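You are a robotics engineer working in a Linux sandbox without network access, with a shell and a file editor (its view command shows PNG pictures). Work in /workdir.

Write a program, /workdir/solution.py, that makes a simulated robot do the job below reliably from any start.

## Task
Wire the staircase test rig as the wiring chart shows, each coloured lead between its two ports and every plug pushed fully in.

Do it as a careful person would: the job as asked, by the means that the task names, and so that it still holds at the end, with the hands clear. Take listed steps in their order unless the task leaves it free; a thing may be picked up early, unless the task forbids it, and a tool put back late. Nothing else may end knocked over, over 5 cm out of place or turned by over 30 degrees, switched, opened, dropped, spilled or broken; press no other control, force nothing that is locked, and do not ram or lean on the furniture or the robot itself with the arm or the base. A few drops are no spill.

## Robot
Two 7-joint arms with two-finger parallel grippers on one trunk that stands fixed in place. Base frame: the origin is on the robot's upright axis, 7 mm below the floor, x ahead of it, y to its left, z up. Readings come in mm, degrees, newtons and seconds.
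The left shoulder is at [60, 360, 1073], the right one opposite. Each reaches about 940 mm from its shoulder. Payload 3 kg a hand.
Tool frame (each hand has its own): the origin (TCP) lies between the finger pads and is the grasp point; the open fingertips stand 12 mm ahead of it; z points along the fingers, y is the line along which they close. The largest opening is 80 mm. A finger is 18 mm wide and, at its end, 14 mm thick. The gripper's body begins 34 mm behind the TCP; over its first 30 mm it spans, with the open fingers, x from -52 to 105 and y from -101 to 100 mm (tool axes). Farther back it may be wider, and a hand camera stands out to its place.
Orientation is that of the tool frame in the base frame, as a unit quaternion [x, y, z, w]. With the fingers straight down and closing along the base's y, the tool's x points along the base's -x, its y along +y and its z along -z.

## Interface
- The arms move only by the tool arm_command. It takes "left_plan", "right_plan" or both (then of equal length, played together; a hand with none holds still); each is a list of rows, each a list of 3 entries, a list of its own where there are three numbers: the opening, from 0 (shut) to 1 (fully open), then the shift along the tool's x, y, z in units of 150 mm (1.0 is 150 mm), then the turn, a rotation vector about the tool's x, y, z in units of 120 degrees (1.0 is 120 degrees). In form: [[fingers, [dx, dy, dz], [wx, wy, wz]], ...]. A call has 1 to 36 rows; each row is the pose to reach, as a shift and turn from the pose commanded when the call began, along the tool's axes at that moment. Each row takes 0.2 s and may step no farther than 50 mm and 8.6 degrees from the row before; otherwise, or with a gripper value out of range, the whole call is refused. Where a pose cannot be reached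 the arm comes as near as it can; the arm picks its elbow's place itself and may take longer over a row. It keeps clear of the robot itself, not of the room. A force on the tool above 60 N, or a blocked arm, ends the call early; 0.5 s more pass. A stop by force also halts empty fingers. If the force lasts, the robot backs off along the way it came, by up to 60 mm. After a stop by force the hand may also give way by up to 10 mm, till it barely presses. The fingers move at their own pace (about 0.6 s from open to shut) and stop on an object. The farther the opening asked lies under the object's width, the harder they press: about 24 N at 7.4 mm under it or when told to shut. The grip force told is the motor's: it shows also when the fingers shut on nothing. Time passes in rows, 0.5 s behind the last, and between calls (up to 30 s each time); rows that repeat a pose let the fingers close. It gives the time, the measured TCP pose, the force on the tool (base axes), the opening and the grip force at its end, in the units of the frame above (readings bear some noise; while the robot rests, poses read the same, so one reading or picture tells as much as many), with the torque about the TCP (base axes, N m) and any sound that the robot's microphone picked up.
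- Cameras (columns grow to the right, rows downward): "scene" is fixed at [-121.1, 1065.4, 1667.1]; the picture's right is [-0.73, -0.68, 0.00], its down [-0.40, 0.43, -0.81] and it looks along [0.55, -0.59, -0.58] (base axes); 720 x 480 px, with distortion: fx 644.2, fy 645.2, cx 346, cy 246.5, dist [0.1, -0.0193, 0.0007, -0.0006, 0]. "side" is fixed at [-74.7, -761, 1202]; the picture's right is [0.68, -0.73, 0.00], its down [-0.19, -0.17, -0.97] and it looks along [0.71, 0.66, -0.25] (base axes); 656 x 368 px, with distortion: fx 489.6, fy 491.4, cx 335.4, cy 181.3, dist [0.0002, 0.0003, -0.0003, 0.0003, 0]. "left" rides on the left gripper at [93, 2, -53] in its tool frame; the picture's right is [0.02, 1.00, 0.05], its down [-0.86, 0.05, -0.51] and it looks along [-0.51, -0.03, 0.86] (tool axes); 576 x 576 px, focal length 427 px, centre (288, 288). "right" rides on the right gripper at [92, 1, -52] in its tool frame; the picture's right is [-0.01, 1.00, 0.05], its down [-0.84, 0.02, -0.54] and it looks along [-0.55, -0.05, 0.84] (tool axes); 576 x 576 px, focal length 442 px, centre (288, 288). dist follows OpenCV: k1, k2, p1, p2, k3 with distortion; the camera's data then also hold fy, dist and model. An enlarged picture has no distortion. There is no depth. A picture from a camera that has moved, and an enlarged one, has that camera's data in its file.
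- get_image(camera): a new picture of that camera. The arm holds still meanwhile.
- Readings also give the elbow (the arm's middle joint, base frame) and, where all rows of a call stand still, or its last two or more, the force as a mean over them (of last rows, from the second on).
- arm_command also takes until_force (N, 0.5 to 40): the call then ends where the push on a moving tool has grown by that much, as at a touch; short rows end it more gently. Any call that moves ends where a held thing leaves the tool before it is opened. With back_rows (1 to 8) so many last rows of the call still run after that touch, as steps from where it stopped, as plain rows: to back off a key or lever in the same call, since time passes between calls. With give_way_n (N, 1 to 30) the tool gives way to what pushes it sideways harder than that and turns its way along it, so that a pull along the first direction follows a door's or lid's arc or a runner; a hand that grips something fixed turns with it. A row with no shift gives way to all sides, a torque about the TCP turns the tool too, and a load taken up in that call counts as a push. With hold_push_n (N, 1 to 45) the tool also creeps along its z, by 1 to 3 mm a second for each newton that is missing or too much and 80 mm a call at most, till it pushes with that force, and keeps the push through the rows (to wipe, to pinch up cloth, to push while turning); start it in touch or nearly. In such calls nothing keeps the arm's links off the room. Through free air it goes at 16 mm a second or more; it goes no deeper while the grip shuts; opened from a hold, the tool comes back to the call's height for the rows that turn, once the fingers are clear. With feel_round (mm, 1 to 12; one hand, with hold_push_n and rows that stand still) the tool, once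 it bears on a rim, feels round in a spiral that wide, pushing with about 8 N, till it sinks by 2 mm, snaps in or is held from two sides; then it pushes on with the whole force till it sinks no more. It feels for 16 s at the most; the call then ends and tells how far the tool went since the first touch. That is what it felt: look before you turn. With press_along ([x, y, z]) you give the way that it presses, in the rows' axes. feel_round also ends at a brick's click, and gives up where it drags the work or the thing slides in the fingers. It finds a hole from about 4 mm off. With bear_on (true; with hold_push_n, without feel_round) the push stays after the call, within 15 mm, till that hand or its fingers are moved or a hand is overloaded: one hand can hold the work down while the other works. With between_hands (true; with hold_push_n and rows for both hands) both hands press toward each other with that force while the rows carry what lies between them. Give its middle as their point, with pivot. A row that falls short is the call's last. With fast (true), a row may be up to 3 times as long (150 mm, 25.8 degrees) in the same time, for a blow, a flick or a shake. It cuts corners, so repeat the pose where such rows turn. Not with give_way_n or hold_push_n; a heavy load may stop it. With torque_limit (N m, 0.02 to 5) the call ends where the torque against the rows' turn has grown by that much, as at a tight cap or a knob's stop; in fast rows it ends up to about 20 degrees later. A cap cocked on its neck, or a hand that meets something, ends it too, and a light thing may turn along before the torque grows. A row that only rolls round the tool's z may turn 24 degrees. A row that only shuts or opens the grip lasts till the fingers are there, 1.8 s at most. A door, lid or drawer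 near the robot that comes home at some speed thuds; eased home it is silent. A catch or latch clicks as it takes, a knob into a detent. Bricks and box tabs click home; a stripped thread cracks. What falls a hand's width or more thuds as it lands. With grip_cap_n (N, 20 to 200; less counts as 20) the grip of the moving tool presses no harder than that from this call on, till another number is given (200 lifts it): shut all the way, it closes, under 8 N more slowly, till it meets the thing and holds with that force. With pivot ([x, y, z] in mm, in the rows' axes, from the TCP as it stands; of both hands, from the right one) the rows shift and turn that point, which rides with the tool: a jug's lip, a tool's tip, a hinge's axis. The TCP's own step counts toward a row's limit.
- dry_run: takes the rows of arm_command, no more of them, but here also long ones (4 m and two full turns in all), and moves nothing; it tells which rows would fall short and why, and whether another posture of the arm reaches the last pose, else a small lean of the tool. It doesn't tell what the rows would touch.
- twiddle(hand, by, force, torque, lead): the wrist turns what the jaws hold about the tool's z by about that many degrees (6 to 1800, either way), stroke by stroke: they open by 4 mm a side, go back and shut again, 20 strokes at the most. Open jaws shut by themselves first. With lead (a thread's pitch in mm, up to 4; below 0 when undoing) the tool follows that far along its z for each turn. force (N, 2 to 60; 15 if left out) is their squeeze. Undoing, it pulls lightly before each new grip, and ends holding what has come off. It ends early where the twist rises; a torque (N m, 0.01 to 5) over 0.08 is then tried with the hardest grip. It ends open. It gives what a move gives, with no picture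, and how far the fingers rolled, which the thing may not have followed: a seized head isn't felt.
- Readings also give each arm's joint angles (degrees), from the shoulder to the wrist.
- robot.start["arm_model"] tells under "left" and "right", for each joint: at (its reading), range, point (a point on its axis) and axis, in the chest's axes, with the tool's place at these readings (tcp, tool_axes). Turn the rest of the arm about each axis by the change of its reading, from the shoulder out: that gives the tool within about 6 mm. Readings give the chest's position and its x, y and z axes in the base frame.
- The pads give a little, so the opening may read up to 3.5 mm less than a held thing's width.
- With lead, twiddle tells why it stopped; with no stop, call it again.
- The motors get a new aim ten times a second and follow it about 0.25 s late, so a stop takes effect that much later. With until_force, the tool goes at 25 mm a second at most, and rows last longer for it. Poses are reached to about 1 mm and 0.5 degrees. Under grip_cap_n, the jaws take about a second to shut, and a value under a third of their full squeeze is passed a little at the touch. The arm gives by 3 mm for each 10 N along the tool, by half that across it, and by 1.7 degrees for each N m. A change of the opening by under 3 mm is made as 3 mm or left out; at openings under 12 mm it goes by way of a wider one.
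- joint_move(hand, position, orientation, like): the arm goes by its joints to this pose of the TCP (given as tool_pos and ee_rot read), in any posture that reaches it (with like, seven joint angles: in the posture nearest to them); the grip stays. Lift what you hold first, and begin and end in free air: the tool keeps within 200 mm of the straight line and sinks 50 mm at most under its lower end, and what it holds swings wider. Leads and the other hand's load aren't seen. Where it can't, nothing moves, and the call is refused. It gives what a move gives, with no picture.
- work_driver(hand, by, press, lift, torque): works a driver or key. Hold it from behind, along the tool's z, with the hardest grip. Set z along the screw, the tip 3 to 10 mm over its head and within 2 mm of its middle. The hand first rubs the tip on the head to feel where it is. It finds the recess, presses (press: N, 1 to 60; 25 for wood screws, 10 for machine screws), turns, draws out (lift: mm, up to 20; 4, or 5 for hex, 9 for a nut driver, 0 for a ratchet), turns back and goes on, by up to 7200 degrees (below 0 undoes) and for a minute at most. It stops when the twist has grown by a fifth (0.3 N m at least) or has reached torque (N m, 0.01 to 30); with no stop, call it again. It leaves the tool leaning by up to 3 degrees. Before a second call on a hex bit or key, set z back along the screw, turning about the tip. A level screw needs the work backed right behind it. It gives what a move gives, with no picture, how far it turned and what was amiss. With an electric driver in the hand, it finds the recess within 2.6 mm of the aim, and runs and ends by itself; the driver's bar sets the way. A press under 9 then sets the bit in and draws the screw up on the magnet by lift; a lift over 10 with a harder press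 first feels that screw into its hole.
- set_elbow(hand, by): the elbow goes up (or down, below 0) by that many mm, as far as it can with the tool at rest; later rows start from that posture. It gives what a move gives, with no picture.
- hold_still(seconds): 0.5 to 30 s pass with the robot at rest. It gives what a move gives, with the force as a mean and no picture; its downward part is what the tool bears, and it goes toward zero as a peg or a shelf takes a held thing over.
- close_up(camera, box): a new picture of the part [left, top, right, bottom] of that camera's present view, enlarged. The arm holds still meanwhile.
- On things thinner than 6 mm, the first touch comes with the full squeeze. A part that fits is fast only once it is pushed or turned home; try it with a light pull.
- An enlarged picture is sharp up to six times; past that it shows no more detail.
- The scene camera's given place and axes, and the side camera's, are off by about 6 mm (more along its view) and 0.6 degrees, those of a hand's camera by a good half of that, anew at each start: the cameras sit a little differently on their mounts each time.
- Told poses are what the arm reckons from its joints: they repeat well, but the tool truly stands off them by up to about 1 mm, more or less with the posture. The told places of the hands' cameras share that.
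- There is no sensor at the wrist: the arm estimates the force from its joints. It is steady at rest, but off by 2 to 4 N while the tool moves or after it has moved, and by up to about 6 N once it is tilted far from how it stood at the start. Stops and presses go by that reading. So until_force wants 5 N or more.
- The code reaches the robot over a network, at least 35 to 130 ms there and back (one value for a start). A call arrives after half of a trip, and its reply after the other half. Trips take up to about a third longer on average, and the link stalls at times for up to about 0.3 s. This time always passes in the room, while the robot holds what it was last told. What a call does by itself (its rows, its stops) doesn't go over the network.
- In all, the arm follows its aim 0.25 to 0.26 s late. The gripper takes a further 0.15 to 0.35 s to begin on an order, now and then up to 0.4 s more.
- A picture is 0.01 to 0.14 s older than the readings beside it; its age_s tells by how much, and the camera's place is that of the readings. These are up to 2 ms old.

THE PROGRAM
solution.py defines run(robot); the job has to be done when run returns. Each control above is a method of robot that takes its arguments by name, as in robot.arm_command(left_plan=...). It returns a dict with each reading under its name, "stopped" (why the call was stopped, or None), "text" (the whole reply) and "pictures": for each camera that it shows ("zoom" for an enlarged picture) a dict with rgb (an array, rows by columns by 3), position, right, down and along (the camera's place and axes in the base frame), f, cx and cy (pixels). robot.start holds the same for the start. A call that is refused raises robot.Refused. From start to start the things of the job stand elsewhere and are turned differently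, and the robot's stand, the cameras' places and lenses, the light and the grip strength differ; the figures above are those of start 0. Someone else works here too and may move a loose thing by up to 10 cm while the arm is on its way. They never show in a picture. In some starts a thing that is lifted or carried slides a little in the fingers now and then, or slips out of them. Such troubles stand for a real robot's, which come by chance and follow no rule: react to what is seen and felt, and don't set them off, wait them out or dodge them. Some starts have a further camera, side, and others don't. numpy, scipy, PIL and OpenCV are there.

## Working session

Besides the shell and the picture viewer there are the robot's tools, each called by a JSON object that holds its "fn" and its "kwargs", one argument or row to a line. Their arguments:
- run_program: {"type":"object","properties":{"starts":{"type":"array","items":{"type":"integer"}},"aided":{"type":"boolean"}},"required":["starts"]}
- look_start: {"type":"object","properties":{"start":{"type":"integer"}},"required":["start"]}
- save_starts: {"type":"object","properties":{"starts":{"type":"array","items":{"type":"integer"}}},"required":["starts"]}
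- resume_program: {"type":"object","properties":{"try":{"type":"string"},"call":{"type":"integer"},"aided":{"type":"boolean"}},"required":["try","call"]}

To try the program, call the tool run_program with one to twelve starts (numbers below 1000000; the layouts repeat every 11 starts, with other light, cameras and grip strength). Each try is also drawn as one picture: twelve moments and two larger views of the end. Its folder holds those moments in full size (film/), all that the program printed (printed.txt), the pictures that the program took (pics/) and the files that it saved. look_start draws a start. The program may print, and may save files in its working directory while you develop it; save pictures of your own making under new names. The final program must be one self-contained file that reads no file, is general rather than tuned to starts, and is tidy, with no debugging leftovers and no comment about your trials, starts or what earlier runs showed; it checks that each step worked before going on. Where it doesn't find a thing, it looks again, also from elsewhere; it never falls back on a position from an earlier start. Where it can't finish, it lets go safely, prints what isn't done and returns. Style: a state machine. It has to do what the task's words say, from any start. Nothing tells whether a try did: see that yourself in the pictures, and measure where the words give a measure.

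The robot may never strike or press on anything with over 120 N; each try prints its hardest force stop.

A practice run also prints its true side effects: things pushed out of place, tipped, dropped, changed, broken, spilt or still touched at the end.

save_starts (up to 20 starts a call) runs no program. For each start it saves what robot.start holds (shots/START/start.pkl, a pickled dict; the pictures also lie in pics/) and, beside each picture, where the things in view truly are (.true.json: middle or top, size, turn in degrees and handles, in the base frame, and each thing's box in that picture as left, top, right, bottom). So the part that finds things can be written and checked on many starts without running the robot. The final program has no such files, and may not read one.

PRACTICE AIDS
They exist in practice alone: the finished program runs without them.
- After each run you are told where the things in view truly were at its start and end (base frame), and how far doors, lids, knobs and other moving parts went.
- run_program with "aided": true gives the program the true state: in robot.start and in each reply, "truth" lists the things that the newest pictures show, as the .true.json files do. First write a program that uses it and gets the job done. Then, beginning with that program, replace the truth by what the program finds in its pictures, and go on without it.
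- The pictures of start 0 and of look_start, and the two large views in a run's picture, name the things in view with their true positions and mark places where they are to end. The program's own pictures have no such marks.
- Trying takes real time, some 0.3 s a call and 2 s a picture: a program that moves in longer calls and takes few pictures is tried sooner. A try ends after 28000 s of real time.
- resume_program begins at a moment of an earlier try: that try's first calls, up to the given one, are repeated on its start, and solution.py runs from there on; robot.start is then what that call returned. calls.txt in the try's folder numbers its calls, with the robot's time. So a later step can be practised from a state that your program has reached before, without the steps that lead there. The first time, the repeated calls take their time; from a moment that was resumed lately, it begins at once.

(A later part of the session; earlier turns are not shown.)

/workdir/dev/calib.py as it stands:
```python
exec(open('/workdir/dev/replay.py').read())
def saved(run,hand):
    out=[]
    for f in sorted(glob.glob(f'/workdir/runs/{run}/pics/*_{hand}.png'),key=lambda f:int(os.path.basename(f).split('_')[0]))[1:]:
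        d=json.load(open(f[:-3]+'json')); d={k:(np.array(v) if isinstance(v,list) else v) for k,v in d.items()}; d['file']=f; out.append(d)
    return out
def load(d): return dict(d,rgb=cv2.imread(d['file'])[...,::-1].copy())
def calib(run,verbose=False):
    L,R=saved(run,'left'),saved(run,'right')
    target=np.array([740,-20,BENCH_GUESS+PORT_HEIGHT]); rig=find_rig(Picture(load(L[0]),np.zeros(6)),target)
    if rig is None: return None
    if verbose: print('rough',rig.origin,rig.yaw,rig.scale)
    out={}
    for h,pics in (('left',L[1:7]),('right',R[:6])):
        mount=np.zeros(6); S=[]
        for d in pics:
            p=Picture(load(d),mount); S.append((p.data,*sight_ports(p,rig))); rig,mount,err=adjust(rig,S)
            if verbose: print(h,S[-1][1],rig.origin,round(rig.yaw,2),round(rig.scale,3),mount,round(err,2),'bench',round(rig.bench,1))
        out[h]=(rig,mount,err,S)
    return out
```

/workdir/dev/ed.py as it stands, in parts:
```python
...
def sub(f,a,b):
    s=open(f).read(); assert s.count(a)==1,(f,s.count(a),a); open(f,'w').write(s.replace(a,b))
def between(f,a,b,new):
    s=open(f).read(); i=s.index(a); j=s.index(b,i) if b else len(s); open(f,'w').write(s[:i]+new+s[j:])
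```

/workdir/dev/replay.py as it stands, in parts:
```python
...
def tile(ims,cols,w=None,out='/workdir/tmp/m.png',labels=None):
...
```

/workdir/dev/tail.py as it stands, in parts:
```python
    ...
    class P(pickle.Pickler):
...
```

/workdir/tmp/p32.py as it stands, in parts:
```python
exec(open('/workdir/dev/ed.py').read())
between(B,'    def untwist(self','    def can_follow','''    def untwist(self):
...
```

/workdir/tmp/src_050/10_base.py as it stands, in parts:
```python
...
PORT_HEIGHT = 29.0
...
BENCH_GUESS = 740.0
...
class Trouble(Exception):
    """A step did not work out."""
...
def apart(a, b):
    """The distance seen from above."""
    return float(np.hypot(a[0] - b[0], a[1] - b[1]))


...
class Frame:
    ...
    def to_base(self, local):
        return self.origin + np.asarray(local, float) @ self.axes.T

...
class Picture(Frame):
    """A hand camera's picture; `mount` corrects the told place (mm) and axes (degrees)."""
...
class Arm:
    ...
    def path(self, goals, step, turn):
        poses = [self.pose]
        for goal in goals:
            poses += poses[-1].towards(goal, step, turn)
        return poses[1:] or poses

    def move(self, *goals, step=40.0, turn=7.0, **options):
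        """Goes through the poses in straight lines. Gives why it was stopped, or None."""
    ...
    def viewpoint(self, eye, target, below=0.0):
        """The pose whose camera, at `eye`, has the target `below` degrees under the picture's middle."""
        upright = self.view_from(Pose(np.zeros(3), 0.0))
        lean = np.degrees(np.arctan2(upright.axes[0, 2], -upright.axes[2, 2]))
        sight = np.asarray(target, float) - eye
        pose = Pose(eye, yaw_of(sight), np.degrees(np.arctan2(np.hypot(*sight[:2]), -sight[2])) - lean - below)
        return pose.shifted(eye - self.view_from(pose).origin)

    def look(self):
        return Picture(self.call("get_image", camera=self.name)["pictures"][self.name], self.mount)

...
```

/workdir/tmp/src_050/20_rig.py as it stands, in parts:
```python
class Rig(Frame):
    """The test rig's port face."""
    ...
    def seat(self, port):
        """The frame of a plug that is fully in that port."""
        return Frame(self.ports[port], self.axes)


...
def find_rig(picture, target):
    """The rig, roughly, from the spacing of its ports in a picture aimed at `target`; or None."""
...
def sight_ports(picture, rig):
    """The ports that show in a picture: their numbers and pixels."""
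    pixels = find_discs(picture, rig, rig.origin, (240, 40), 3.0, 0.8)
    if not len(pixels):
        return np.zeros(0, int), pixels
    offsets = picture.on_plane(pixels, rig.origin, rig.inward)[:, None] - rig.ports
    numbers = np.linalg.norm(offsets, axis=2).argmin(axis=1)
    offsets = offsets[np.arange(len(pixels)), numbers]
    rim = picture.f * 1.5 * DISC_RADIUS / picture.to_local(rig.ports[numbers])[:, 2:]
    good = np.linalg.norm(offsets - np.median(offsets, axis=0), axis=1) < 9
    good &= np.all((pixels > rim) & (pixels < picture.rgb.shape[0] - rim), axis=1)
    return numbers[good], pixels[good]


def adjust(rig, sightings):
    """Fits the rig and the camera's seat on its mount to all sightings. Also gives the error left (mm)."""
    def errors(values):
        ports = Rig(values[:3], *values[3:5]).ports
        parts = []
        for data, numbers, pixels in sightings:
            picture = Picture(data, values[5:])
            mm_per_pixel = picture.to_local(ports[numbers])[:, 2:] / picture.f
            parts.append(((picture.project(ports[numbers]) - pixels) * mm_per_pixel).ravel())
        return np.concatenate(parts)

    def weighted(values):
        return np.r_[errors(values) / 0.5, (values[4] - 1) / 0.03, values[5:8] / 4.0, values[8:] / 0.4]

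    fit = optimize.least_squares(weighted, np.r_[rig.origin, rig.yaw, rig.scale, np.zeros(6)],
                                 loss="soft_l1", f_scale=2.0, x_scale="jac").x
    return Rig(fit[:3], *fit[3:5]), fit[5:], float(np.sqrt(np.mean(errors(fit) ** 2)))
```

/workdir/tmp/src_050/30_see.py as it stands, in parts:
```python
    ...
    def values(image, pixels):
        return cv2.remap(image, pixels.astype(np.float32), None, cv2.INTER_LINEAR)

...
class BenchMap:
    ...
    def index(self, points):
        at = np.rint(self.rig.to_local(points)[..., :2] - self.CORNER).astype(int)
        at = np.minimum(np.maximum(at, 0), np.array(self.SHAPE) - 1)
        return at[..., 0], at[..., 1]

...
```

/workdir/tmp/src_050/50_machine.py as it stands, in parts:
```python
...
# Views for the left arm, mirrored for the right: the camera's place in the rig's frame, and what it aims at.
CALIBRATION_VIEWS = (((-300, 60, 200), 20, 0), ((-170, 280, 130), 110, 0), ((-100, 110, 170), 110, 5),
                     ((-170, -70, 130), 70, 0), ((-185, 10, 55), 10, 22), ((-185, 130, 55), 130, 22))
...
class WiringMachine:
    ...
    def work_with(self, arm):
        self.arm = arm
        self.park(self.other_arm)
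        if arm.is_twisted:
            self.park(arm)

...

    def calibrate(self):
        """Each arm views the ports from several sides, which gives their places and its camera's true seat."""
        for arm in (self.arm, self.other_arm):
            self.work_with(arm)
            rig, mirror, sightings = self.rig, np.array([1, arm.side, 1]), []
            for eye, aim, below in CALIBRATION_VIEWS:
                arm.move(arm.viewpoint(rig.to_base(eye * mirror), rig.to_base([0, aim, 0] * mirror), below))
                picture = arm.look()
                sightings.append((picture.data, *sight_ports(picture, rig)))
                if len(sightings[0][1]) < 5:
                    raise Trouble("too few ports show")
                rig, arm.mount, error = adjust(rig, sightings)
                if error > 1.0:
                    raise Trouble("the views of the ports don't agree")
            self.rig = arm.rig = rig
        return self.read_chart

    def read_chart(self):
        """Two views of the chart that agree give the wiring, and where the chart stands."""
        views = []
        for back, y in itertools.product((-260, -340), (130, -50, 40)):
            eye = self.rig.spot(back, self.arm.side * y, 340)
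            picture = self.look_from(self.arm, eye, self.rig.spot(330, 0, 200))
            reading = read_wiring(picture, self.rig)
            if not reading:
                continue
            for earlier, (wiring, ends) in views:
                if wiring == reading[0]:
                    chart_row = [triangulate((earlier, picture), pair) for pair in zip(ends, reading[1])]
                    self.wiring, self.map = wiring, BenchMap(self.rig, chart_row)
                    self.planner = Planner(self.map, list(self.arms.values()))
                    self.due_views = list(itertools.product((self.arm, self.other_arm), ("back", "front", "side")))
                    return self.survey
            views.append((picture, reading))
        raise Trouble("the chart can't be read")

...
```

```bash
cd /workdir && cat dev/ed.py && python3 - <<'E'
exec(open('dev/ed.py').read())
sub(M,'''CALIBRATION_VIEWS = (((-300, 60, 200), 20, 0), ((-170, 280, 130), 110, 0), ((-100, 110, 170), 110, 5),''',
'''# The two head-on views of the ports come first: they fix the distance that a slanted view needs to tell them apart.
CALIBRATION_VIEWS = (((-300, 60, 200), 20, 0), ((-100, 110, 170), 110, 5), ((-170, 280, 130), 110, 0),''')
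sub(G,'(240, 40), 3.0, 0.8)','(240, 65), 3.0, 0.8)')
sub(G,'''def adjust(rig, sightings):''','''def adjust(rig, sightings, likely_scale):''')
sub(G,'''(values[4] - 1) / 0.03,''','''(values[4] - likely_scale) / 0.03,''')
between(M,'    def calibrate(self):','    def read_chart(self):','''    def calibrate(self):
        """Each arm views the ports from several sides, which gives their places and its camera's true seat."""
        rig, fits = self.rig, []
        for arm in (self.arm, self.other_arm):
            self.work_with(arm)
            mirror, mount, sightings = np.array([1, arm.side, 1]), np.zeros(6), []
            likely_scale = rig.scale if fits else 1.0
            for eye, aim, below in CALIBRATION_VIEWS:
                eye = rig.to_base(eye * mirror) - 15.0 * self.troubles * rig.inward
                arm.move(arm.viewpoint(eye, rig.to_base([0, aim, 0] * mirror), below))
                picture = Picture(arm.look().data, mount)
                sightings.append((picture.data, *sight_ports(picture, rig)))
                if any(len(ports) < 4 for _, ports, _ in sightings[:4]):
                    raise Trouble("too few ports show")
                rig, mount, error = adjust(rig, sightings, likely_scale)
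                if error > 1.0 or np.linalg.norm(mount[:3]) > 22:
                    raise Trouble("the views of the ports don't agree")
            fits.append((arm, rig, mount))
        if np.linalg.norm(fits[0][1].ports - rig.ports, axis=1).max() > 9:
            raise Trouble("the two hands don't agree on where the ports are")
        for arm, rig, mount in fits:
            self.rig, arm.rig, arm.mount = rig, rig, mount
        return self.read_chart

''')
E
sed -n '/def locate_rig/,/def read_chart/p' src/50_machine.py
python3 - <<'E'
s=open('/workdir/dev/calib.py').read()
a=s.index('def calib(')
s=s[:a]+'''def calib(run,verbose=False,prior=1.0,order=(0,2,1,3,4,5)):
    L,R=saved(run,'left'),saved(run,'right'); seq=(('left',L[1:7]),('right',R[:6]))
    target=np.array([740,-20,BENCH_GUESS+PORT_HEIGHT]); rig=find_rig(Picture(load(L[0]),np.zeros(6)),target)
    if rig is None:
        target[1]=-200; rig=find_rig(Picture(load(R[0]),np.zeros(6)),target); seq=(('right',R[1:7]),('left',L[1:7]))
    out={}
    for h,pics in seq:
        mount=np.zeros(6); S=[]; ls=rig.scale if out else prior
        for k in order:
            p=Picture(load(pics[k]),mount); S.append((p.data,*sight_ports(p,rig))); rig,mount,err=adjust(rig,S,ls)
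            if verbose: print(h,S[-1][1],rig.origin,round(rig.yaw,2),round(rig.scale,3),mount,round(err,2),'bench',round(rig.bench,1))
        out[h]=(rig,mount,err,S)
    return out
'''
open('/workdir/dev/calib.py','w').write(s)
E
cat > tmp/t34.py <<'E'
exec(open('/workdir/dev/calib.py').read())
import multiprocessing as mp
def one(a):
    run,prior=a
    try: o=calib(run,prior=prior)
    except Exception as e: print(run,repr(e)); return run,None
    return run,{h:(o[h][0].ports,o[h][0].yaw,o[h][0].scale,o[h][1],o[h][2],[len(s[1]) for s in o[h][3]]) for h in o}
runs=sorted(r for r in os.listdir('/workdir/runs') if r[:3] in('012','013','024','029','036','037','038','050'))
for prior in (1.0,0.96,1.04):
    with mp.Pool(2) as P: O=P.map(one,[(r,prior) for r in runs],1)
    G=[(r,o) for r,o in O if o]; print('PRIOR',prior,len(G))
    def st(n,v): v=np.array(v); print(n,np.percentile(v,[0,50,95,100],axis=0).T.round(2).tolist())
    st('err',[o[h][4] for r,o in G for h in o]); st('mount',[np.linalg.norm(o[h][3][:3]) for r,o in G for h in o])
    st('n',[o[h][5] for r,o in G for h in o]); st('dn',[np.linalg.norm(o['left'][0]-o['right'][0],axis=1).max() for r,o in G])
    for r,o in G:
        for h in o:
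            if min(o[h][5][:4])<5 or np.abs(o[h][3][:3]).max()>12 or '64005' in r: print(r,h,round(o[h][2],3),o[h][3],round(o[h][4],2),o[h][5])
E
time python3 tmp/t34.py
```

```text
B='/workdir/src/10_base.py'; G='/workdir/src/20_rig.py'; C='/workdir/src/25_chart.py'; S='/workdir/src/30_see.py'; P='/workdir/src/40_plan.py'; M='/workdir/src/50_machine.py'; T='/workdir/dev/tail.py'
def sub(f,a,b):
    s=open(f).read(); assert s.count(a)==1,(f,s.count(a),a); open(f,'w').write(s.replace(a,b))
def between(f,a,b,new):
    s=open(f).read(); i=s.index(a); j=s.index(b,i) if b else len(s); open(f,'w').write(s[:i]+new+s[j:])
    def locate_rig(self):
        for x, (name, y) in itertools.product((740, 640), (("left", -20), ("right", -200), ("left", 200))):
            arm, target = self.arms[name], np.array([x, y, BENCH_GUESS + PORT_HEIGHT])
            self.rig = find_rig(self.look_from(arm, target + [-340, arm.side * 40, 230], target), target)
            if self.rig:
                return self.calibrate
        raise Trouble("the rig is not to be seen")

    def calibrate(self):
        """Each arm views the ports from several sides, which gives their places and its camera's true seat."""
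        rig, fits = self.rig, []
        for arm in (self.arm, self.other_arm):
            self.work_with(arm)
            mirror, mount, sightings = np.array([1, arm.side, 1]), np.zeros(6), []
            likely_scale = rig.scale if fits else 1.0
            for eye, aim, below in CALIBRATION_VIEWS:
                eye = rig.to_base(eye * mirror) - 15.0 * self.troubles * rig.inward
                arm.move(arm.viewpoint(eye, rig.to_base([0, aim, 0] * mirror), below))
                picture = Picture(arm.look().data, mount)
                sightings.append((picture.data, *sight_ports(picture, rig)))
                if any(len(ports) < 4 for _, ports, _ in sightings[:4]):
                    raise Trouble("too few ports show")
                rig, mount, error = adjust(rig, sightings, likely_scale)
                if error > 1.0 or np.linalg.norm(mount[:3]) > 22:
                    raise Trouble("the views of the ports don't agree")
            fits.append((arm, rig, mount))
        if np.linalg.norm(fits[0][1].ports - rig.ports, axis=1).max() > 9:
            raise Trouble("the two hands don't agree on where the ports are")
        for arm, rig, mount in fits:
            self.rig, arm.rig, arm.mount = rig, rig, mount
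        return self.read_chart

    def read_chart(self):
PRIOR 1.0 92
err [0.07, 0.15, 0.33, 0.51]
mount [0.8, 4.37, 9.03, 13.07]
n [[9.0, 10.0, 10.0, 10.0], [4.0, 5.0, 6.0, 6.0], [8.0, 10.0, 10.0, 10.0], [6.0, 7.0, 7.0, 7.0], [2.0, 3.0, 5.0, 6.0], [2.0, 3.0, 5.0, 5.0]]
dn [0.83, 2.09, 4.18, 6.58]
012_start29 left 1.034 [-0.19 -3.88  5.01  0.45 -0.11  0.26] 0.16 [10, 4, 10, 7, 6, 5]
024_start55 left 1.019 [-2.5   3.17 12.43 -0.34 -0.03 -0.21] 0.32 [10, 5, 10, 7, 3, 4]
036_start85 left 0.972 [-2.49  2.45 -3.33  0.01  0.33 -0.13] 0.17 [10, 4, 10, 7, 3, 3]
050_start64005 left 1.035 [ 2.2  -0.67 -1.03  0.    0.23 -0.28] 0.15 [10, 5, 10, 7, 3, 3]
050_start64005 right 1.035 [ 2.38  1.2   8.39 -0.43  0.22 -0.09] 0.26 [10, 5, 10, 6, 5, 5]
PRIOR 0.96 92
err [nan, nan, nan, nan]
mount [0.0, 4.44, 10.62, 66.16]
n [[0.0, 10.0, 10.0, 10.0], [0.0, 5.0, 6.0, 6.0], [0.0, 10.0, 10.0, 10.0], [0.0, 7.0, 7.0, 7.0], [0.0, 3.0, 5.0, 6.0], [0.0, 3.0, 5.0, 5.0]]
dn [0.0, 2.18, 11.83, 68.43]
012_start27 left 1.021 [-4.72  3.61 -3.71 -0.24 -0.03 -0.23] 0.16 [10, 4, 10, 7, 3, 3]
012_start29 left 1.02 [  6.74  -1.19 -43.66  -0.18  -1.59   0.92] 4.4 [10, 0, 7, 3, 5, 5]
012_start29 right 1.081 [-25.53  -3.89 -37.49   2.82   3.79  -5.68] 2.09 [4, 0, 0, 2, 0, 3]
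012_start32 left 1.011 [-2.03  0.85  2.41 -0.15  0.12 -0.11] 0.09 [10, 4, 10, 7, 3, 3]
013_start35 left 1.017 [ 1.28  2.97 -2.19 -0.43 -0.11 -0.04] 0.27 [10, 4, 9, 7, 2, 3]
013_start36 left 0.996 [ 1.04  3.28 11.46 -0.15  0.43 -0.43] 0.23 [9, 4, 10, 6, 4, 4]
013_start37 left 1.008 [-0.31 -1.44  0.13 -0.56  0.26 -0.29] 0.14 [10, 4, 10, 7, 4, 4]
013_start38 right 1.014 [ -7.75   1.53 -46.89  -0.77   0.92  -0.82] 0.6 [10, 0, 6, 1, 3, 3]
013_start38 left 1.028 [-3.52  4.83  0.81  0.19  0.23  0.8 ] 4.74 [5, 3, 2, 5, 3, 3]
013_start40 left 1.033 [ 0.87 -1.63 -0.3  -0.01  0.2  -0.25] 0.13 [10, 1, 10, 7, 5, 3]
013_start43 left 1.009 [-0.08 -2.44  2.43 -0.31 -0.14 -0.31] 0.11 [10, 3, 10, 7, 3, 2]
013_start48 left 1.007 [-2.08  3.5   5.74 -0.08  0.01  0.38] 0.22 [10, 4, 10, 7, 4, 4]
024_start55 left 1.019 [-2.6   3.91 12.08 -0.34 -0.   -0.23] 0.33 [10, 3, 10, 7, 3, 4]
024_start57 left 1.018 [ 2.47  3.43  2.58 -0.22 -0.1  -0.04] 0.27 [10, 3, 10, 7, 3, 2]
024_start59 left 1.009 [ 0.88  0.16 -2.56  0.1   0.16 -0.05] 0.23 [10, 4, 10, 7, 4, 3]
024_start60 right 1.021 [ 0.7   0.52 -4.69  0.12 -0.32  0.2 ] 0.14 [10, 4, 10, 7, 4, 3]
024_start62 left 1.025 [  9.72   0.06 -49.42  -1.    -1.58   1.  ] 1.35 [9, 0, 7, 1, 3, 3]
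024_start62 right 0.98 [-0.   -0.   -0.   -0.    0.01  0.02] 2.08 [4, 0, 0, 0, 0, 0]
024_start64 left 1.001 [ 0.28  3.11  4.86  0.05 -0.02  0.13] 0.13 [10, 4, 10, 7, 3, 3]
024_start65 left 1.012 [-2.54 -2.54  0.61  0.14  0.18  0.11] 0.15 [10, 4, 10, 7, 3, 2]
024_start68 left 1.014 [-1.54  3.28  2.59  0.19  0.31 -0.41] 0.18 [10, 4, 10, 7, 4, 3]
029_start71 left 1.02 [ 1.81  3.2   2.39 -0.18 -0.03 -0.1 ] 0.11 [10, 3, 10, 7, 4, 3]
029_start73 left 1.034 [-0.24 -0.41 -6.53  0.26  0.39 -0.12] 0.23 [10, 3, 10, 7, 3, 3]
029_start76 left 1.014 [ 1.09 -0.09  2.98  0.18 -0.08 -0.18] 0.18 [9, 3, 10, 6, 3, 3]
029_start77 left 1.017 [-0.14  1.47 -1.59 -0.27 -0.1   0.06] 0.19 [10, 4, 10, 7, 3, 3]
029_start79 left 1.016 [ 0.38  0.24 -3.48 -0.11 -0.15  0.35] 0.22 [10, 4, 10, 7, 2, 2]
036_start101 left 1.015 [-2.19  1.47  4.63 -0.21  0.42 -0.29] 0.11 [10, 3, 10, 7, 3, 2]
036_start84 left 1.007 [  3.7    6.05 -36.69   0.23  -1.39   0.67] 4.14 [10, 0, 7, 3, 1, 2]
036_start84 right 1.033 [-1.29  4.41 -5.43 -0.05  0.42  0.19] 0.26 [3, 6, 10, 7, 3, 4]
036_start86 left 1.001 [ 0.04 -1.38 10.22 -0.48  0.2   0.12] 0.16 [10, 3, 10, 7, 5, 3]
036_start87 left 1.009 [ 2.45  1.17  0.96  0.14 -0.1   0.28] 0.12 [10, 4, 10, 7, 3, 4]
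036_start88 left 1.014 [ 4.03 -3.61 -2.23  0.12  0.06  0.4 ] 0.12 [10, 4, 10, 7, 5, 3]
036_start92 left 1.009 [ 2.2  -0.64  8.1   0.21 -0.04  0.01] 0.1 [10, 3, 10, 7, 4, 3]
036_start93 left 1.021 [ 0.37  0.92  0.19 -0.43 -0.08 -0.04] 0.12 [10, 3, 10, 7, 3, 4]
037_start103 left 1.004 [ 3.56 -0.38  3.76  0.13 -0.05  0.23] 0.28 [10, 4, 10, 6, 5, 4]
037_start104 left 1.019 [-0.76  3.52 -1.92 -0.07 -0.07  0.27] 0.1 [10, 4, 10, 7, 3, 3]
037_start106 left 1.014 [  2.12   3.83 -36.96  -0.17  -0.98   0.7 ] 4.3 [10, 0, 7, 3, 2, 3]
037_start106 right 1.03 [ 4.75 -2.26  3.24 -0.61 -0.42 -0.05] 0.34 [4, 5, 10, 7, 3, 2]
037_start109 left 1.01 [ 0.46  3.86  1.57 -0.59 -0.03 -0.31] 0.09 [10, 4, 10, 7, 3, 3]
037_start110 left 1.015 [ 0.91  3.83  6.48  0.16 -0.    0.02] 0.2 [10, 4, 10, 7, 3, 3]
037_start111 left 1.013 [-3.28  1.77  2.35 -0.09  0.64 -0.8 ] 0.42 [10, 4, 10, 6, 3, 4]
037_start112 left 1.016 [-0.28 -1.48  4.05 -0.18  0.32 -0.22] 0.12 [10, 4, 10, 7, 4, 2]
038_start13210 left 1.001 [-0.74  1.51  1.86 -0.03 -0.12  0.38] 0.48 [9, 4, 10, 6, 3, 3]
038_start14302 left 1.015 [ 1.61  3.14  6.04 -0.06  0.12 -0.2 ] 0.15 [10, 3, 9, 7, 3, 4]
038_start2200 left 1.013 [-2.2   1.95  2.1   0.07  0.06 -0.06] 0.16 [10, 4, 10, 7, 3, 4]
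038_start4402 left 1.014 [ 1.81  2.39 -3.78  0.15 -0.19  0.16] 0.08 [10, 4, 10, 7, 3, 3]
038_start7705 left 1.022 [ 1.62  1.3   4.62  0.29  0.33 -0.41] 0.15 [10, 2, 10, 7, 3, 3]
038_start9907 left 1.038 [-3.61  2.78  8.06  0.47  0.84 -1.01] 0.38 [10, 1, 10, 7, 5, 5]
050_start108009 left 1.016 [ 1.85 -0.    5.26 -0.17 -0.04  0.29] 0.08 [10, 3, 10, 7, 4, 3]
050_start130011 left 1.015 [ 1.2   2.27  0.66  0.15 -0.22 -0.26] 0.11 [10, 4, 10, 7, 4, 4]
050_start20001 left 0.996 [-2.41  2.15  5.37 -0.06  0.33  0.24] 0.25 [10, 4, 10, 7, 3, 3]
050_start42003 left 1.019 [ 0.24  2.88 -7.39 -0.19  0.25 -0.1 ] 0.17 [10, 4, 10, 7, 4, 2]
050_start64005 left 1.013 [ -0.97 -66.15   0.31   0.23  -1.46   0.32] 5.66 [10, 0, 7, 2, 3, 3]
050_start64005 right 1.013 [0. 0. 0. 0. 0. 0.] nan [0, 0, 0, 0, 0, 0]
050_start86007 left 0.998 [ 1.45 -1.    1.63 -0.09  0.17  0.12] 0.12 [10, 4, 10, 7, 2, 3]
050_start97008 left 1.011 [ 2.05 -3.36 -1.85 -0.08  0.17 -0.14] 0.22 [10, 4, 10, 7, 3, 3]
PRIOR 1.04 92
err [0.07, 0.15, 0.33, 0.51]
mount [0.82, 4.35, 9.09, 13.06]
n [[9.0, 10.0, 10.0, 10.0], [2.0, 5.0, 6.0, 6.0], [8.0, 10.0, 10.0, 10.0], [6.0, 7.0, 7.0, 7.0], [2.0, 3.0, 5.0, 6.0], [2.0, 3.0, 5.0, 5.0]]
dn [0.83, 2.09, 4.21, 6.66]
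012_start25 left 0.995 [-2.57 -1.18 -4.27 -0.01  0.28  0.08] 0.09 [10, 4, 10, 7, 3, 2]
012_start28 left 0.977 [ 1.13 -2.55 -3.02 -0.06 -0.12  0.33] 0.12 [10, 4, 10, 7, 3, 2]
012_start30 left 0.972 [-0.15 -0.02 -2.05 -0.07  0.17 -0.1 ] 0.12 [10, 3, 10, 7, 3, 3]
012_start31 left 0.999 [-0.81  0.17 -1.79  0.06  0.58 -0.2 ] 0.18 [10, 4, 10, 7, 3, 3]
013_start39 left 0.977 [ 1.09  4.11  6.33 -0.11  0.1  -0.3 ] 0.18 [10, 3, 10, 6, 3, 3]
013_start41 left 0.971 [-0.58 -0.02 -2.08  0.36  0.17  0.13] 0.19 [10, 3, 10, 6, 3, 3]
024_start55 left 1.019 [-2.49  3.05 12.45 -0.35 -0.03 -0.22] 0.32 [10, 5, 10, 7, 3, 4]
024_start61 left 0.978 [ 1.53  0.82 -0.52 -0.22 -0.03  0.07] 0.23 [10, 3, 10, 7, 3, 3]
024_start63 left 0.971 [ 4.49 -0.82  4.11 -0.3  -0.05  0.17] 0.14 [10, 4, 10, 7, 3, 3]
029_start70 left 1.008 [ 0.03 -1.77 -8.19  0.09  0.15 -0.23] 0.21 [10, 4, 10, 7, 4, 4]
029_start72 left 0.978 [-0.09 -0.66 -1.59  0.    0.38 -0.53] 0.13 [10, 3, 10, 7, 4, 4]
029_start74 left 0.973 [-2.5   0.66 -1.19 -0.27  0.18  0.01] 0.14 [10, 2, 10, 7, 5, 4]
029_start83 left 0.977 [ 0.68  1.53  7.82  0.09  0.21 -0.27] 0.13 [10, 4, 10, 7, 4, 4]
036_start85 left 0.972 [-2.5   2.3  -3.26  0.01  0.33 -0.12] 0.18 [10, 2, 10, 7, 3, 3]
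036_start91 left 0.997 [ 2.15  2.12  1.52  0.3   0.11 -0.2 ] 0.27 [10, 4, 10, 7, 6, 5]
036_start94 left 0.977 [-1.11  1.18  2.17  0.24 -0.06 -0.07] 0.09 [10, 3, 10, 7, 4, 4]
037_start105 left 0.976 [ 3.91 -1.14  3.75  0.15 -0.37  0.05] 0.16 [10, 4, 10, 7, 6, 5]
037_start107 left 0.975 [ 0.26 -3.87  3.79  0.15  0.37 -0.19] 0.18 [10, 4, 10, 7, 4, 3]
037_start108 left 0.998 [3.79 5.76 0.21 0.12 0.25 0.09] 0.15 [10, 4, 10, 7, 3, 3]
038_start11008 left 0.973 [ 2.16  1.46  1.9  -0.05  0.24 -0.07] 0.13 [10, 3, 10, 6, 3, 3]
038_start12109 left 0.997 [-0.66  2.31 -2.78  0.18 -0.36  0.06] 0.19 [10, 4, 10, 7, 3, 2]
038_start8806 left 0.977 [-1.95 -1.22 -1.96  0.06  0.07  0.1 ] 0.17 [10, 3, 10, 7, 4, 4]
050_start241117 left 0.975 [-2.47 -0.05  2.96 -0.33  0.41  0.21] 0.19 [10, 3, 10, 7, 3, 4]
050_start53004 left 0.978 [ 1.94  1.81  4.31 -0.05 -0.22 -0.25] 0.15 [10, 3, 10, 7, 4, 4]
050_start64005 left 1.035 [ 2.23 -0.82 -0.96 -0.    0.22 -0.28] 0.15 [10, 5, 10, 7, 3, 3]
050_start64005 right 1.035 [ 2.38  1.2   8.39 -0.43  0.22 -0.09] 0.26 [10, 5, 10, 6, 5, 5]
050_start75006 left 0.971 [ 2.35 -0.25  1.55  0.04 -0.02  0.37] 0.17 [9, 3, 10, 6, 3, 3]
numpy/_core/fromnumeric.py:3860: RuntimeWarning: Mean of empty slice.
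  return _methods._mean(a, axis=axis, dtype=dtype,
numpy/_core/_methods.py:144: RuntimeWarning: invalid value encountered in scalar divide
  ret = ret.dtype.type(ret / rcount)

real	2m37.024s
user	4m32.252s
sys	0m30.557s
```

```bash
cd /workdir && python3 - <<'E'
exec(open('dev/ed.py').read())
sub(G,'''def adjust(rig, sightings, likely_scale):''','''def add_sighting(sightings, picture, rig):
    """One view leaves the rig's size and distance open, so the second one tries several that fit the first."""
    guesses = [rig]
    if len(sightings) == 1:
        eye = np.array(sightings[0][0]["position"])
        guesses += [Rig(eye + k * (rig.origin - eye), rig.yaw, k * rig.scale) for k in (0.97, 1.03, 0.94, 1.06)]
    numbers, pixels = max((sight_ports(picture, guess) for guess in guesses), key=lambda seen: len(seen[0]))
    sightings.append((picture.data, numbers, pixels))


def adjust(rig, sightings):''')
sub(G,'''(values[4] - likely_scale) / 0.03,''','''(values[4] - 1) / 0.03,''')
sub(M,'''            likely_scale = rig.scale if fits else 1.0
''','')
sub(M,'''                picture = Picture(arm.look().data, mount)
                sightings.append((picture.data, *sight_ports(picture, rig)))
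                if any(len(ports) < 4 for''','''                add_sighting(sightings, Picture(arm.look().data, mount), rig)
                if any(len(ports) < 3 for''')
sub(M,'adjust(rig, sightings, likely_scale)','adjust(rig, sightings)')
s=open('/workdir/dev/calib.py').read()
s=s.replace("S.append((p.data,*sight_ports(p,rig))); rig,mount,err=adjust(rig,S,ls)","add_sighting(S,p,rig); rig,mount,err=adjust(rig,S)\n            if len(S)==1: rig=Rig(p.origin+prior*(rig.origin-p.origin),rig.yaw,rig.scale*prior)")
open('/workdir/dev/calib.py','w').write(s)
E
time python3 tmp/t34.py
```

```text
PRIOR 1.0 92
err [0.07, 0.15, 0.33, 0.51]
mount [0.8, 4.37, 9.03, 13.07]
n [[9.0, 10.0, 10.0, 10.0], [5.0, 5.0, 6.0, 6.0], [8.0, 10.0, 10.0, 10.0], [6.0, 7.0, 7.0, 7.0], [2.0, 3.0, 5.0, 6.0], [2.0, 3.0, 5.0, 5.0]]
dn [0.83, 2.07, 4.18, 6.61]
024_start55 left 1.019 [-2.5   3.17 12.43 -0.34 -0.03 -0.21] 0.32 [10, 5, 10, 7, 3, 4]
050_start64005 left 1.035 [ 2.2  -0.67 -1.03  0.    0.23 -0.28] 0.15 [10, 5, 10, 7, 3, 3]
050_start64005 right 1.035 [ 2.4   1.32  8.32 -0.42  0.21 -0.09] 0.26 [10, 5, 10, 6, 5, 5]
PRIOR 0.96 92
err [0.07, 0.16, 0.34, 0.51]
mount [0.78, 4.39, 9.06, 13.02]
n [[9.0, 10.0, 10.0, 10.0], [5.0, 5.0, 6.0, 6.0], [8.0, 10.0, 10.0, 10.0], [6.0, 7.0, 7.0, 7.0], [2.0, 3.0, 5.0, 6.0], [2.0, 3.0, 5.0, 5.0]]
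dn [0.83, 2.13, 4.18, 6.6]
024_start55 left 1.019 [-2.51  3.26 12.35 -0.34 -0.03 -0.22] 0.32 [10, 5, 10, 7, 3, 4]
050_start64005 left 1.035 [ 2.19 -0.49 -1.16  0.    0.23 -0.28] 0.16 [10, 5, 10, 7, 3, 3]
050_start64005 right 1.035 [ 2.41  1.46  8.22 -0.43  0.21 -0.09] 0.26 [10, 5, 10, 6, 5, 5]
PRIOR 1.04 92
err [0.07, 0.15, 0.33, 0.51]
mount [0.83, 4.35, 9.11, 13.1]
n [[9.0, 10.0, 10.0, 10.0], [5.0, 5.0, 6.0, 6.0], [8.0, 10.0, 10.0, 10.0], [6.0, 7.0, 7.0, 7.0], [2.0, 3.0, 5.0, 6.0], [2.0, 3.0, 5.0, 5.0]]
dn [0.82, 2.06, 4.19, 6.64]
024_start55 left 1.019 [-2.5   3.06 12.48 -0.34 -0.03 -0.21] 0.32 [10, 5, 10, 7, 3, 4]
050_start64005 left 1.035 [ 2.22 -0.81 -0.94  0.    0.23 -0.28] 0.15 [10, 5, 10, 7, 3, 3]
050_start64005 right 1.035 [ 2.39  1.2   8.42 -0.42  0.21 -0.09] 0.26 [10, 5, 10, 6, 5, 5]
real	3m45.024s
user	6m18.735s
sys	0m48.246s
```

View /workdir/runs/050_start241117/film.png

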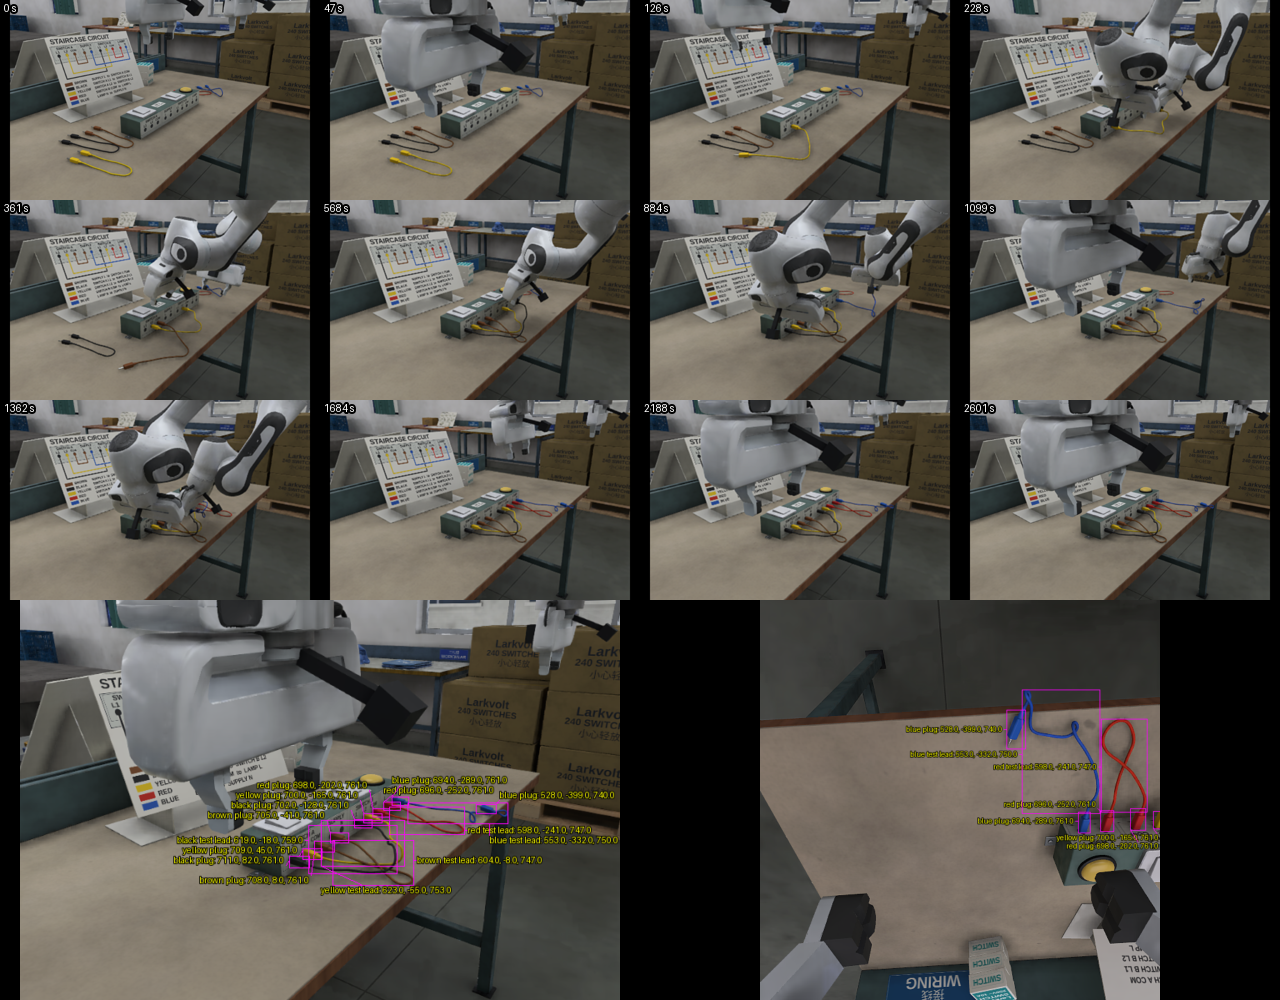

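```bash
cd /workdir && python3 - <<'E'
exec(open('/workdir/dev/calib.py').read())
R=saved('050_start241117','right'); print([os.path.basename(d['file']).split('_')[0] for d in R])
sel=[d for d in R if 30<int(os.path.basename(d['file']).split('_')[0])<46 or 330<int(os.path.basename(d['file']).split('_')[0])<790]
print(len(sel))
tile([cv2.imread(d['file']) for d in sel[:56]],8,240,labels=[os.path.basename(d['file']) for d in sel])
E
```

```text
['022', '024', '026', '029', '031', '033', '036', '038', '041', '043', '046', '123', '154', '157', '336', '365', '367', '369', '395', '397', '399', '424', '426', '429', '453', '455', '457', '482', '485', '487', '504', '506', '508', '525', '527', '529', '546', '548', '550', '566', '569', '571', '586', '588', '590', '617', '619', '621', '649', '651', '653', '678', '680', '682', '684', '686', '688', '690', '692', '695', '697', '699', '702', '704', '706', '708', '733', '735', '737', '739', '741', '743', '745', '747', '749', '751', '753', '756', '758', '760', '762', '764', '766', '769', '794', '796', '798', '800', '824', '826', '828', '830', '834', '836', '838', '840', '862', '864', '867', '869', '873', '875', '877', '879', '901', '903', '905', '907', '911', '915', '917', '919', '941', '944', '946', '948', '952', '955', '957', '959', '982', '985', '988', '991', '995', '998', '1001', '1003', '1028', '1031', '1034', '1037', '1041', '1044', '1047', '1049', '1077', '1081', '1084', '1086', '1090', '1093', '1096', '1099', '1127', '1130', '1133', '1136', '1141', '1144', '1147', '1150', '1177', '1180', '1184', '1186', '1190', '1192', '1194', '1196', '1225', '1227', '1229', '1231', '1235', '1237', '1239', '1241', '1270', '1272', '1274', '1276']
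76
```

View /workdir/tmp/m.png

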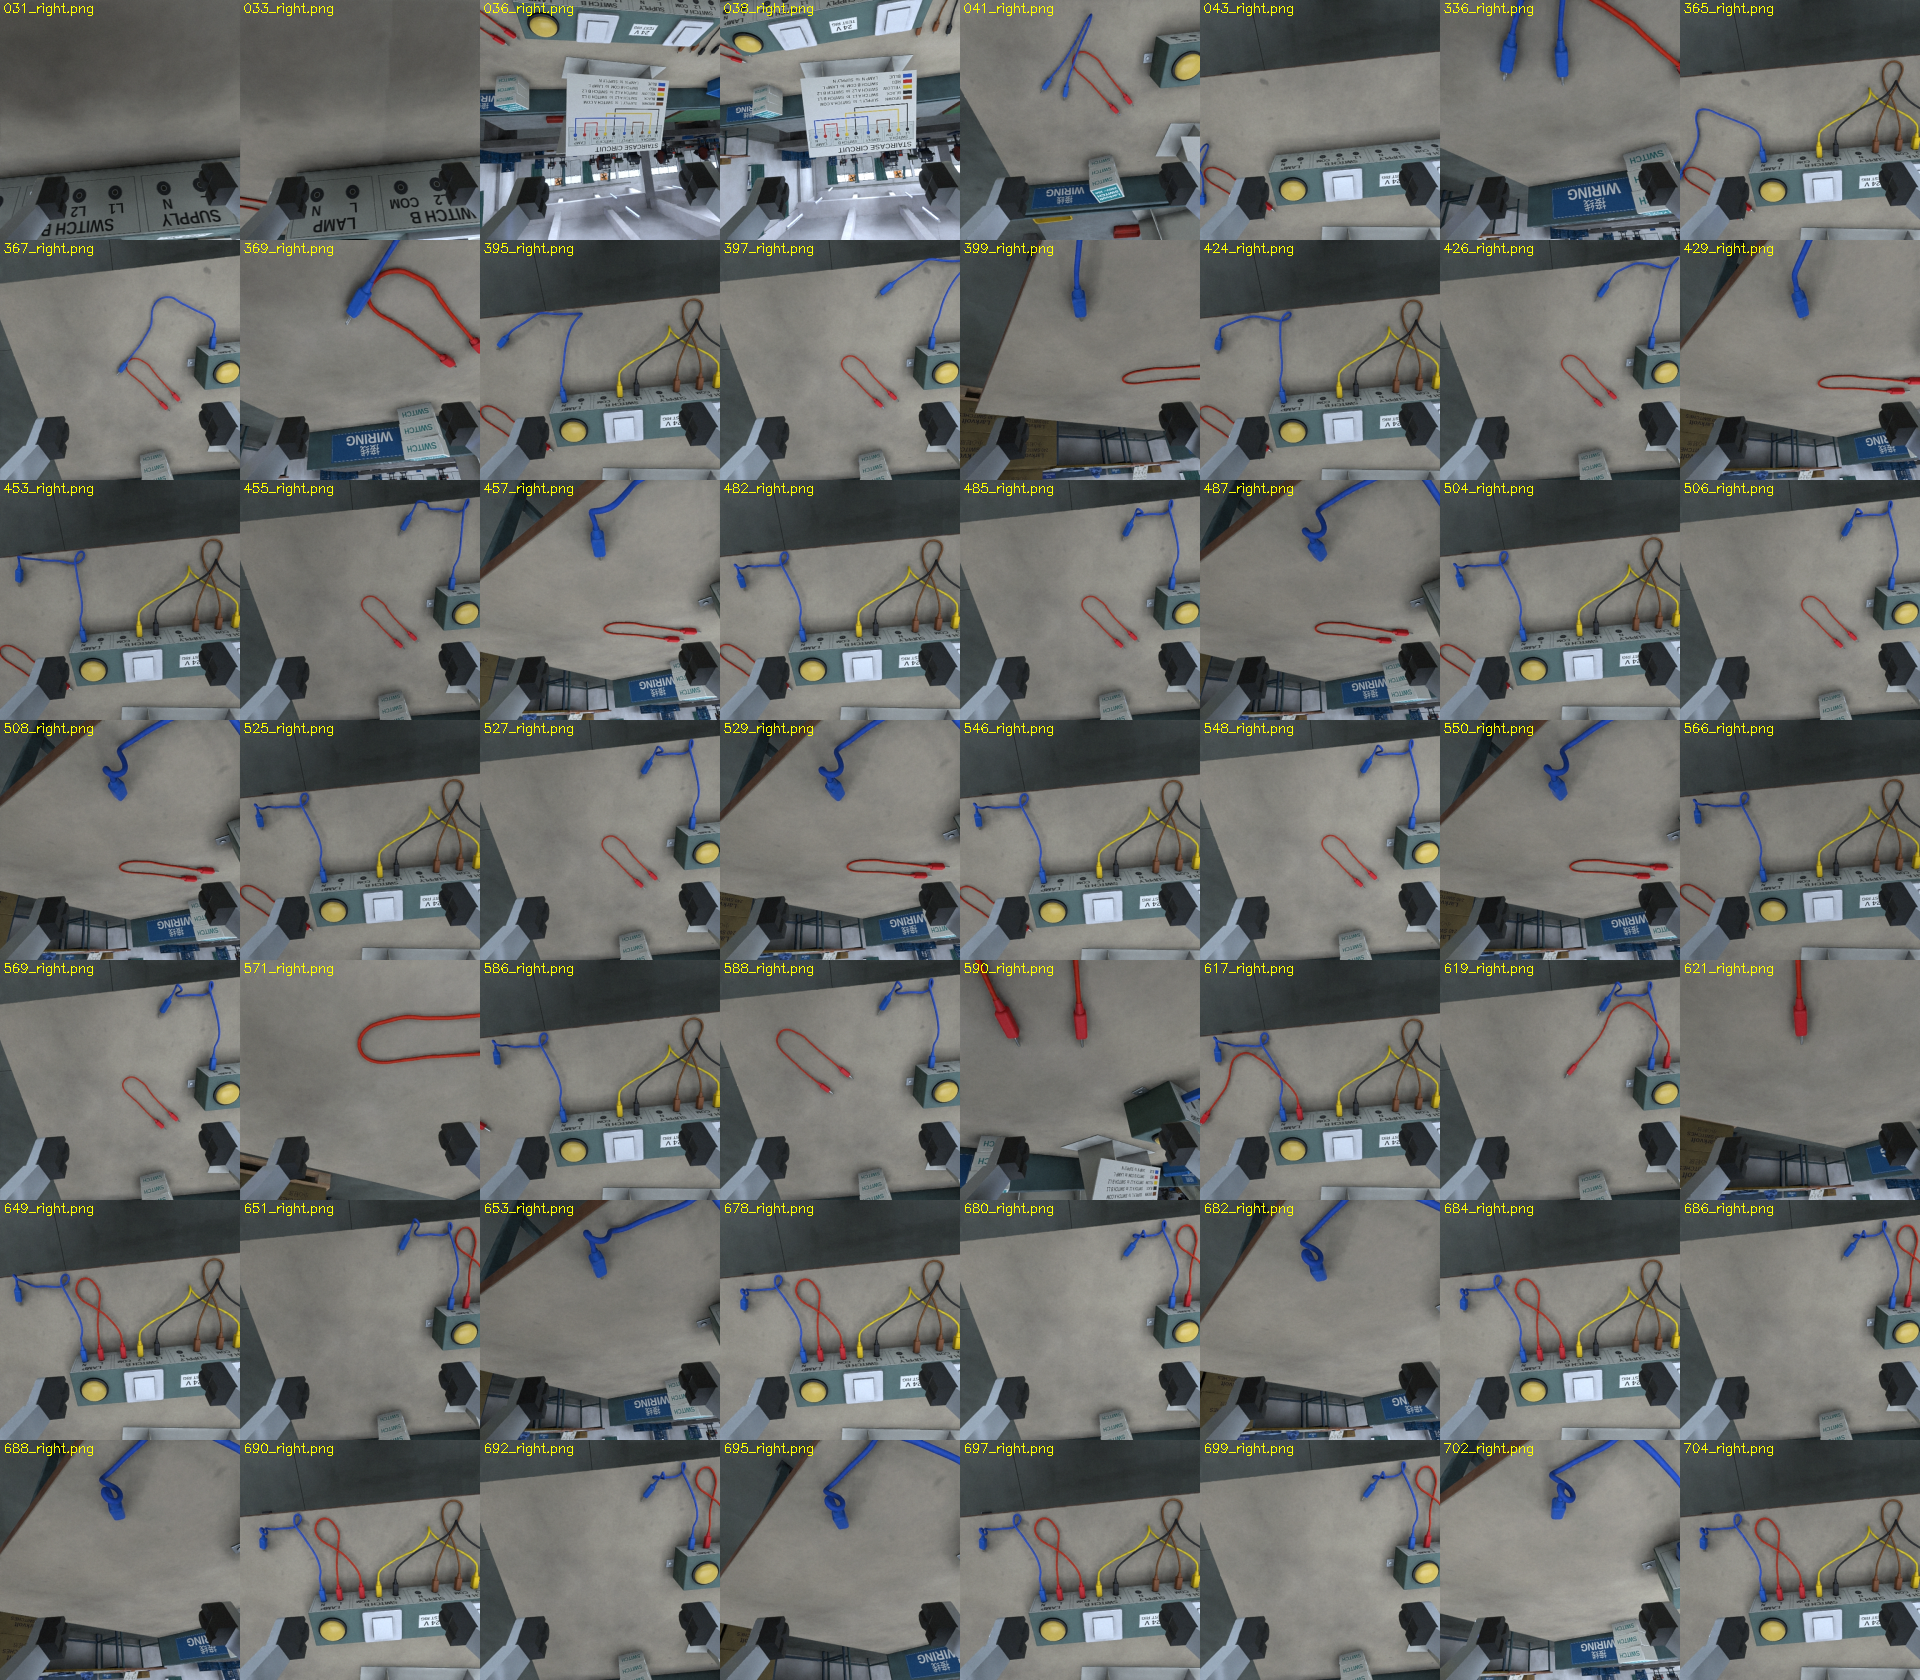

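```bash
cd /workdir && python3 - <<'E'
exec(open('/workdir/dev/calib.py').read())
fs=sorted(glob.glob('runs/050_start241117/pics/*zoom*.png'),key=lambda f:int(os.path.basename(f).split('_')[0]))
sel=[f for f in fs if int(os.path.basename(f).split('_')[0])>330]
print([os.path.basename(f) for f in sel])
tile([cv2.imread(f) for f in sel],5,380,labels=[os.path.basename(f) for f in sel])
E
sed -n 310,470p runs/050_start241117/calls.txt | awk '{printf "%s:%s:%s ",$1,$2,substr($4,1,3)}'
```

```text
['348_zoom.png', '350_zoom.png', '381_zoom.png', '383_zoom.png', '411_zoom.png', '413_zoom.png', '440_zoom.png', '442_zoom.png', '469_zoom.png', '471_zoom.png', '601_zoom.png', '603_zoom.png', '633_zoom.png', '635_zoom.png', '665_zoom.png', '667_zoom.png', '719_zoom.png', '721_zoom.png', '781_zoom.png', '783_zoom.png']
310:649.9:arm 311:651.0:arm 312:652.1:arm 313:652.9:arm 314:654.0:arm 315:655.3:arm 316:656.9:arm 317:660.3:arm 318:664.0:arm 319:666.2:arm 320:666.2:get 321:669.1:arm 322:669.2:get 323:672.9:arm 324:673.0:get 325:674.9:arm 326:674.9:dry 327:679.9:arm 328:681.9:arm 329:683.0:arm 330:684.1:arm 331:698.6:arm 332:707.1:arm 333:708.6:arm 334:712.2:arm 335:712.2:clo 336:713.4:arm 337:713.4:clo 338:728.2:arm 339:729.1:arm 340:733.7:arm 341:734.7:arm 342:736.8:arm 343:738.0:arm 344:739.5:arm 345:742.9:arm 346:746.3:arm 347:749.6:arm 348:749.6:get 349:752.3:arm 350:752.4:get 351:755.6:arm 352:755.6:get 353:757.4:arm 354:757.4:dry 355:762.4:arm 356:763.9:arm 357:764.7:arm 358:765.8:arm 359:779.7:arm 360:783.8:arm 361:785.4:arm 362:789.5:arm 363:789.5:clo 364:790.7:arm 365:790.7:clo 366:805.2:arm 367:806.2:arm 368:810.9:arm 369:812.0:arm 370:814.1:arm 371:815.3:arm 372:816.8:arm 373:820.3:arm 374:824.5:arm 375:827.9:arm 376:827.9:get 377:830.8:arm 378:830.8:get 379:834.0:arm 380:834.1:get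 381:835.9:arm 382:835.9:dry 383:840.8:arm 384:842.4:arm 385:843.2:arm 386:844.1:arm 387:858.5:arm 388:862.1:arm 389:863.7:arm 390:867.8:arm 391:867.8:clo 392:869.0:arm 393:869.0:clo 394:883.9:arm 395:888.5:arm 396:889.6:arm 397:891.8:arm 398:892.9:arm 399:894.2:arm 400:897.7:arm 401:901.8:arm 402:905.1:arm 403:905.2:get 404:907.9:arm 405:908.0:get 406:911.4:arm 407:911.4:get 408:913.1:arm 409:913.2:dry 410:918.1:arm 411:919.9:arm 412:920.6:arm 413:921.7:arm 414:936.1:arm 415:940.3:arm 416:941.8:arm 417:945.9:arm 418:945.9:clo 419:947.2:arm 420:947.2:clo 421:961.7:arm 422:962.7:arm 423:967.3:arm 424:968.2:arm 425:970.3:arm 426:971.5:arm 427:973.0:arm 428:976.5:arm 429:980.8:arm 430:984.3:arm 431:984.3:get 432:987.1:arm 433:987.1:get 434:990.4:arm 435:990.4:get 436:991.9:arm 437:991.9:dry 438:996.9:arm 439:998.4:arm 440:999.1:arm 441:1000.3:arm 442:1001.3:arm 443:1002.4:arm 444:1004.6:arm 445:1005.7:arm 446:1007.2:arm 447:1010.7:arm 448:1015.6:arm 449:1022.4:arm 450:1027.4:joi 451:1029.9:arm 452:1030.0:get 453:1032.6:arm 454:1032.6:get 455:1035.8:arm 456:1035.9:get 457:1037.5:arm 458:1037.5:dry 459:1042.4:arm 460:1044.0:arm 461:1044.7:arm 462:1045.8:arm 463:1046.8:arm 464:1048.0:arm 465:1050.1:arm 466:1051.2:arm 467:1052.6:arm 468:1056.0:arm 469:1061.0:arm 470:1067.7:arm 
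```

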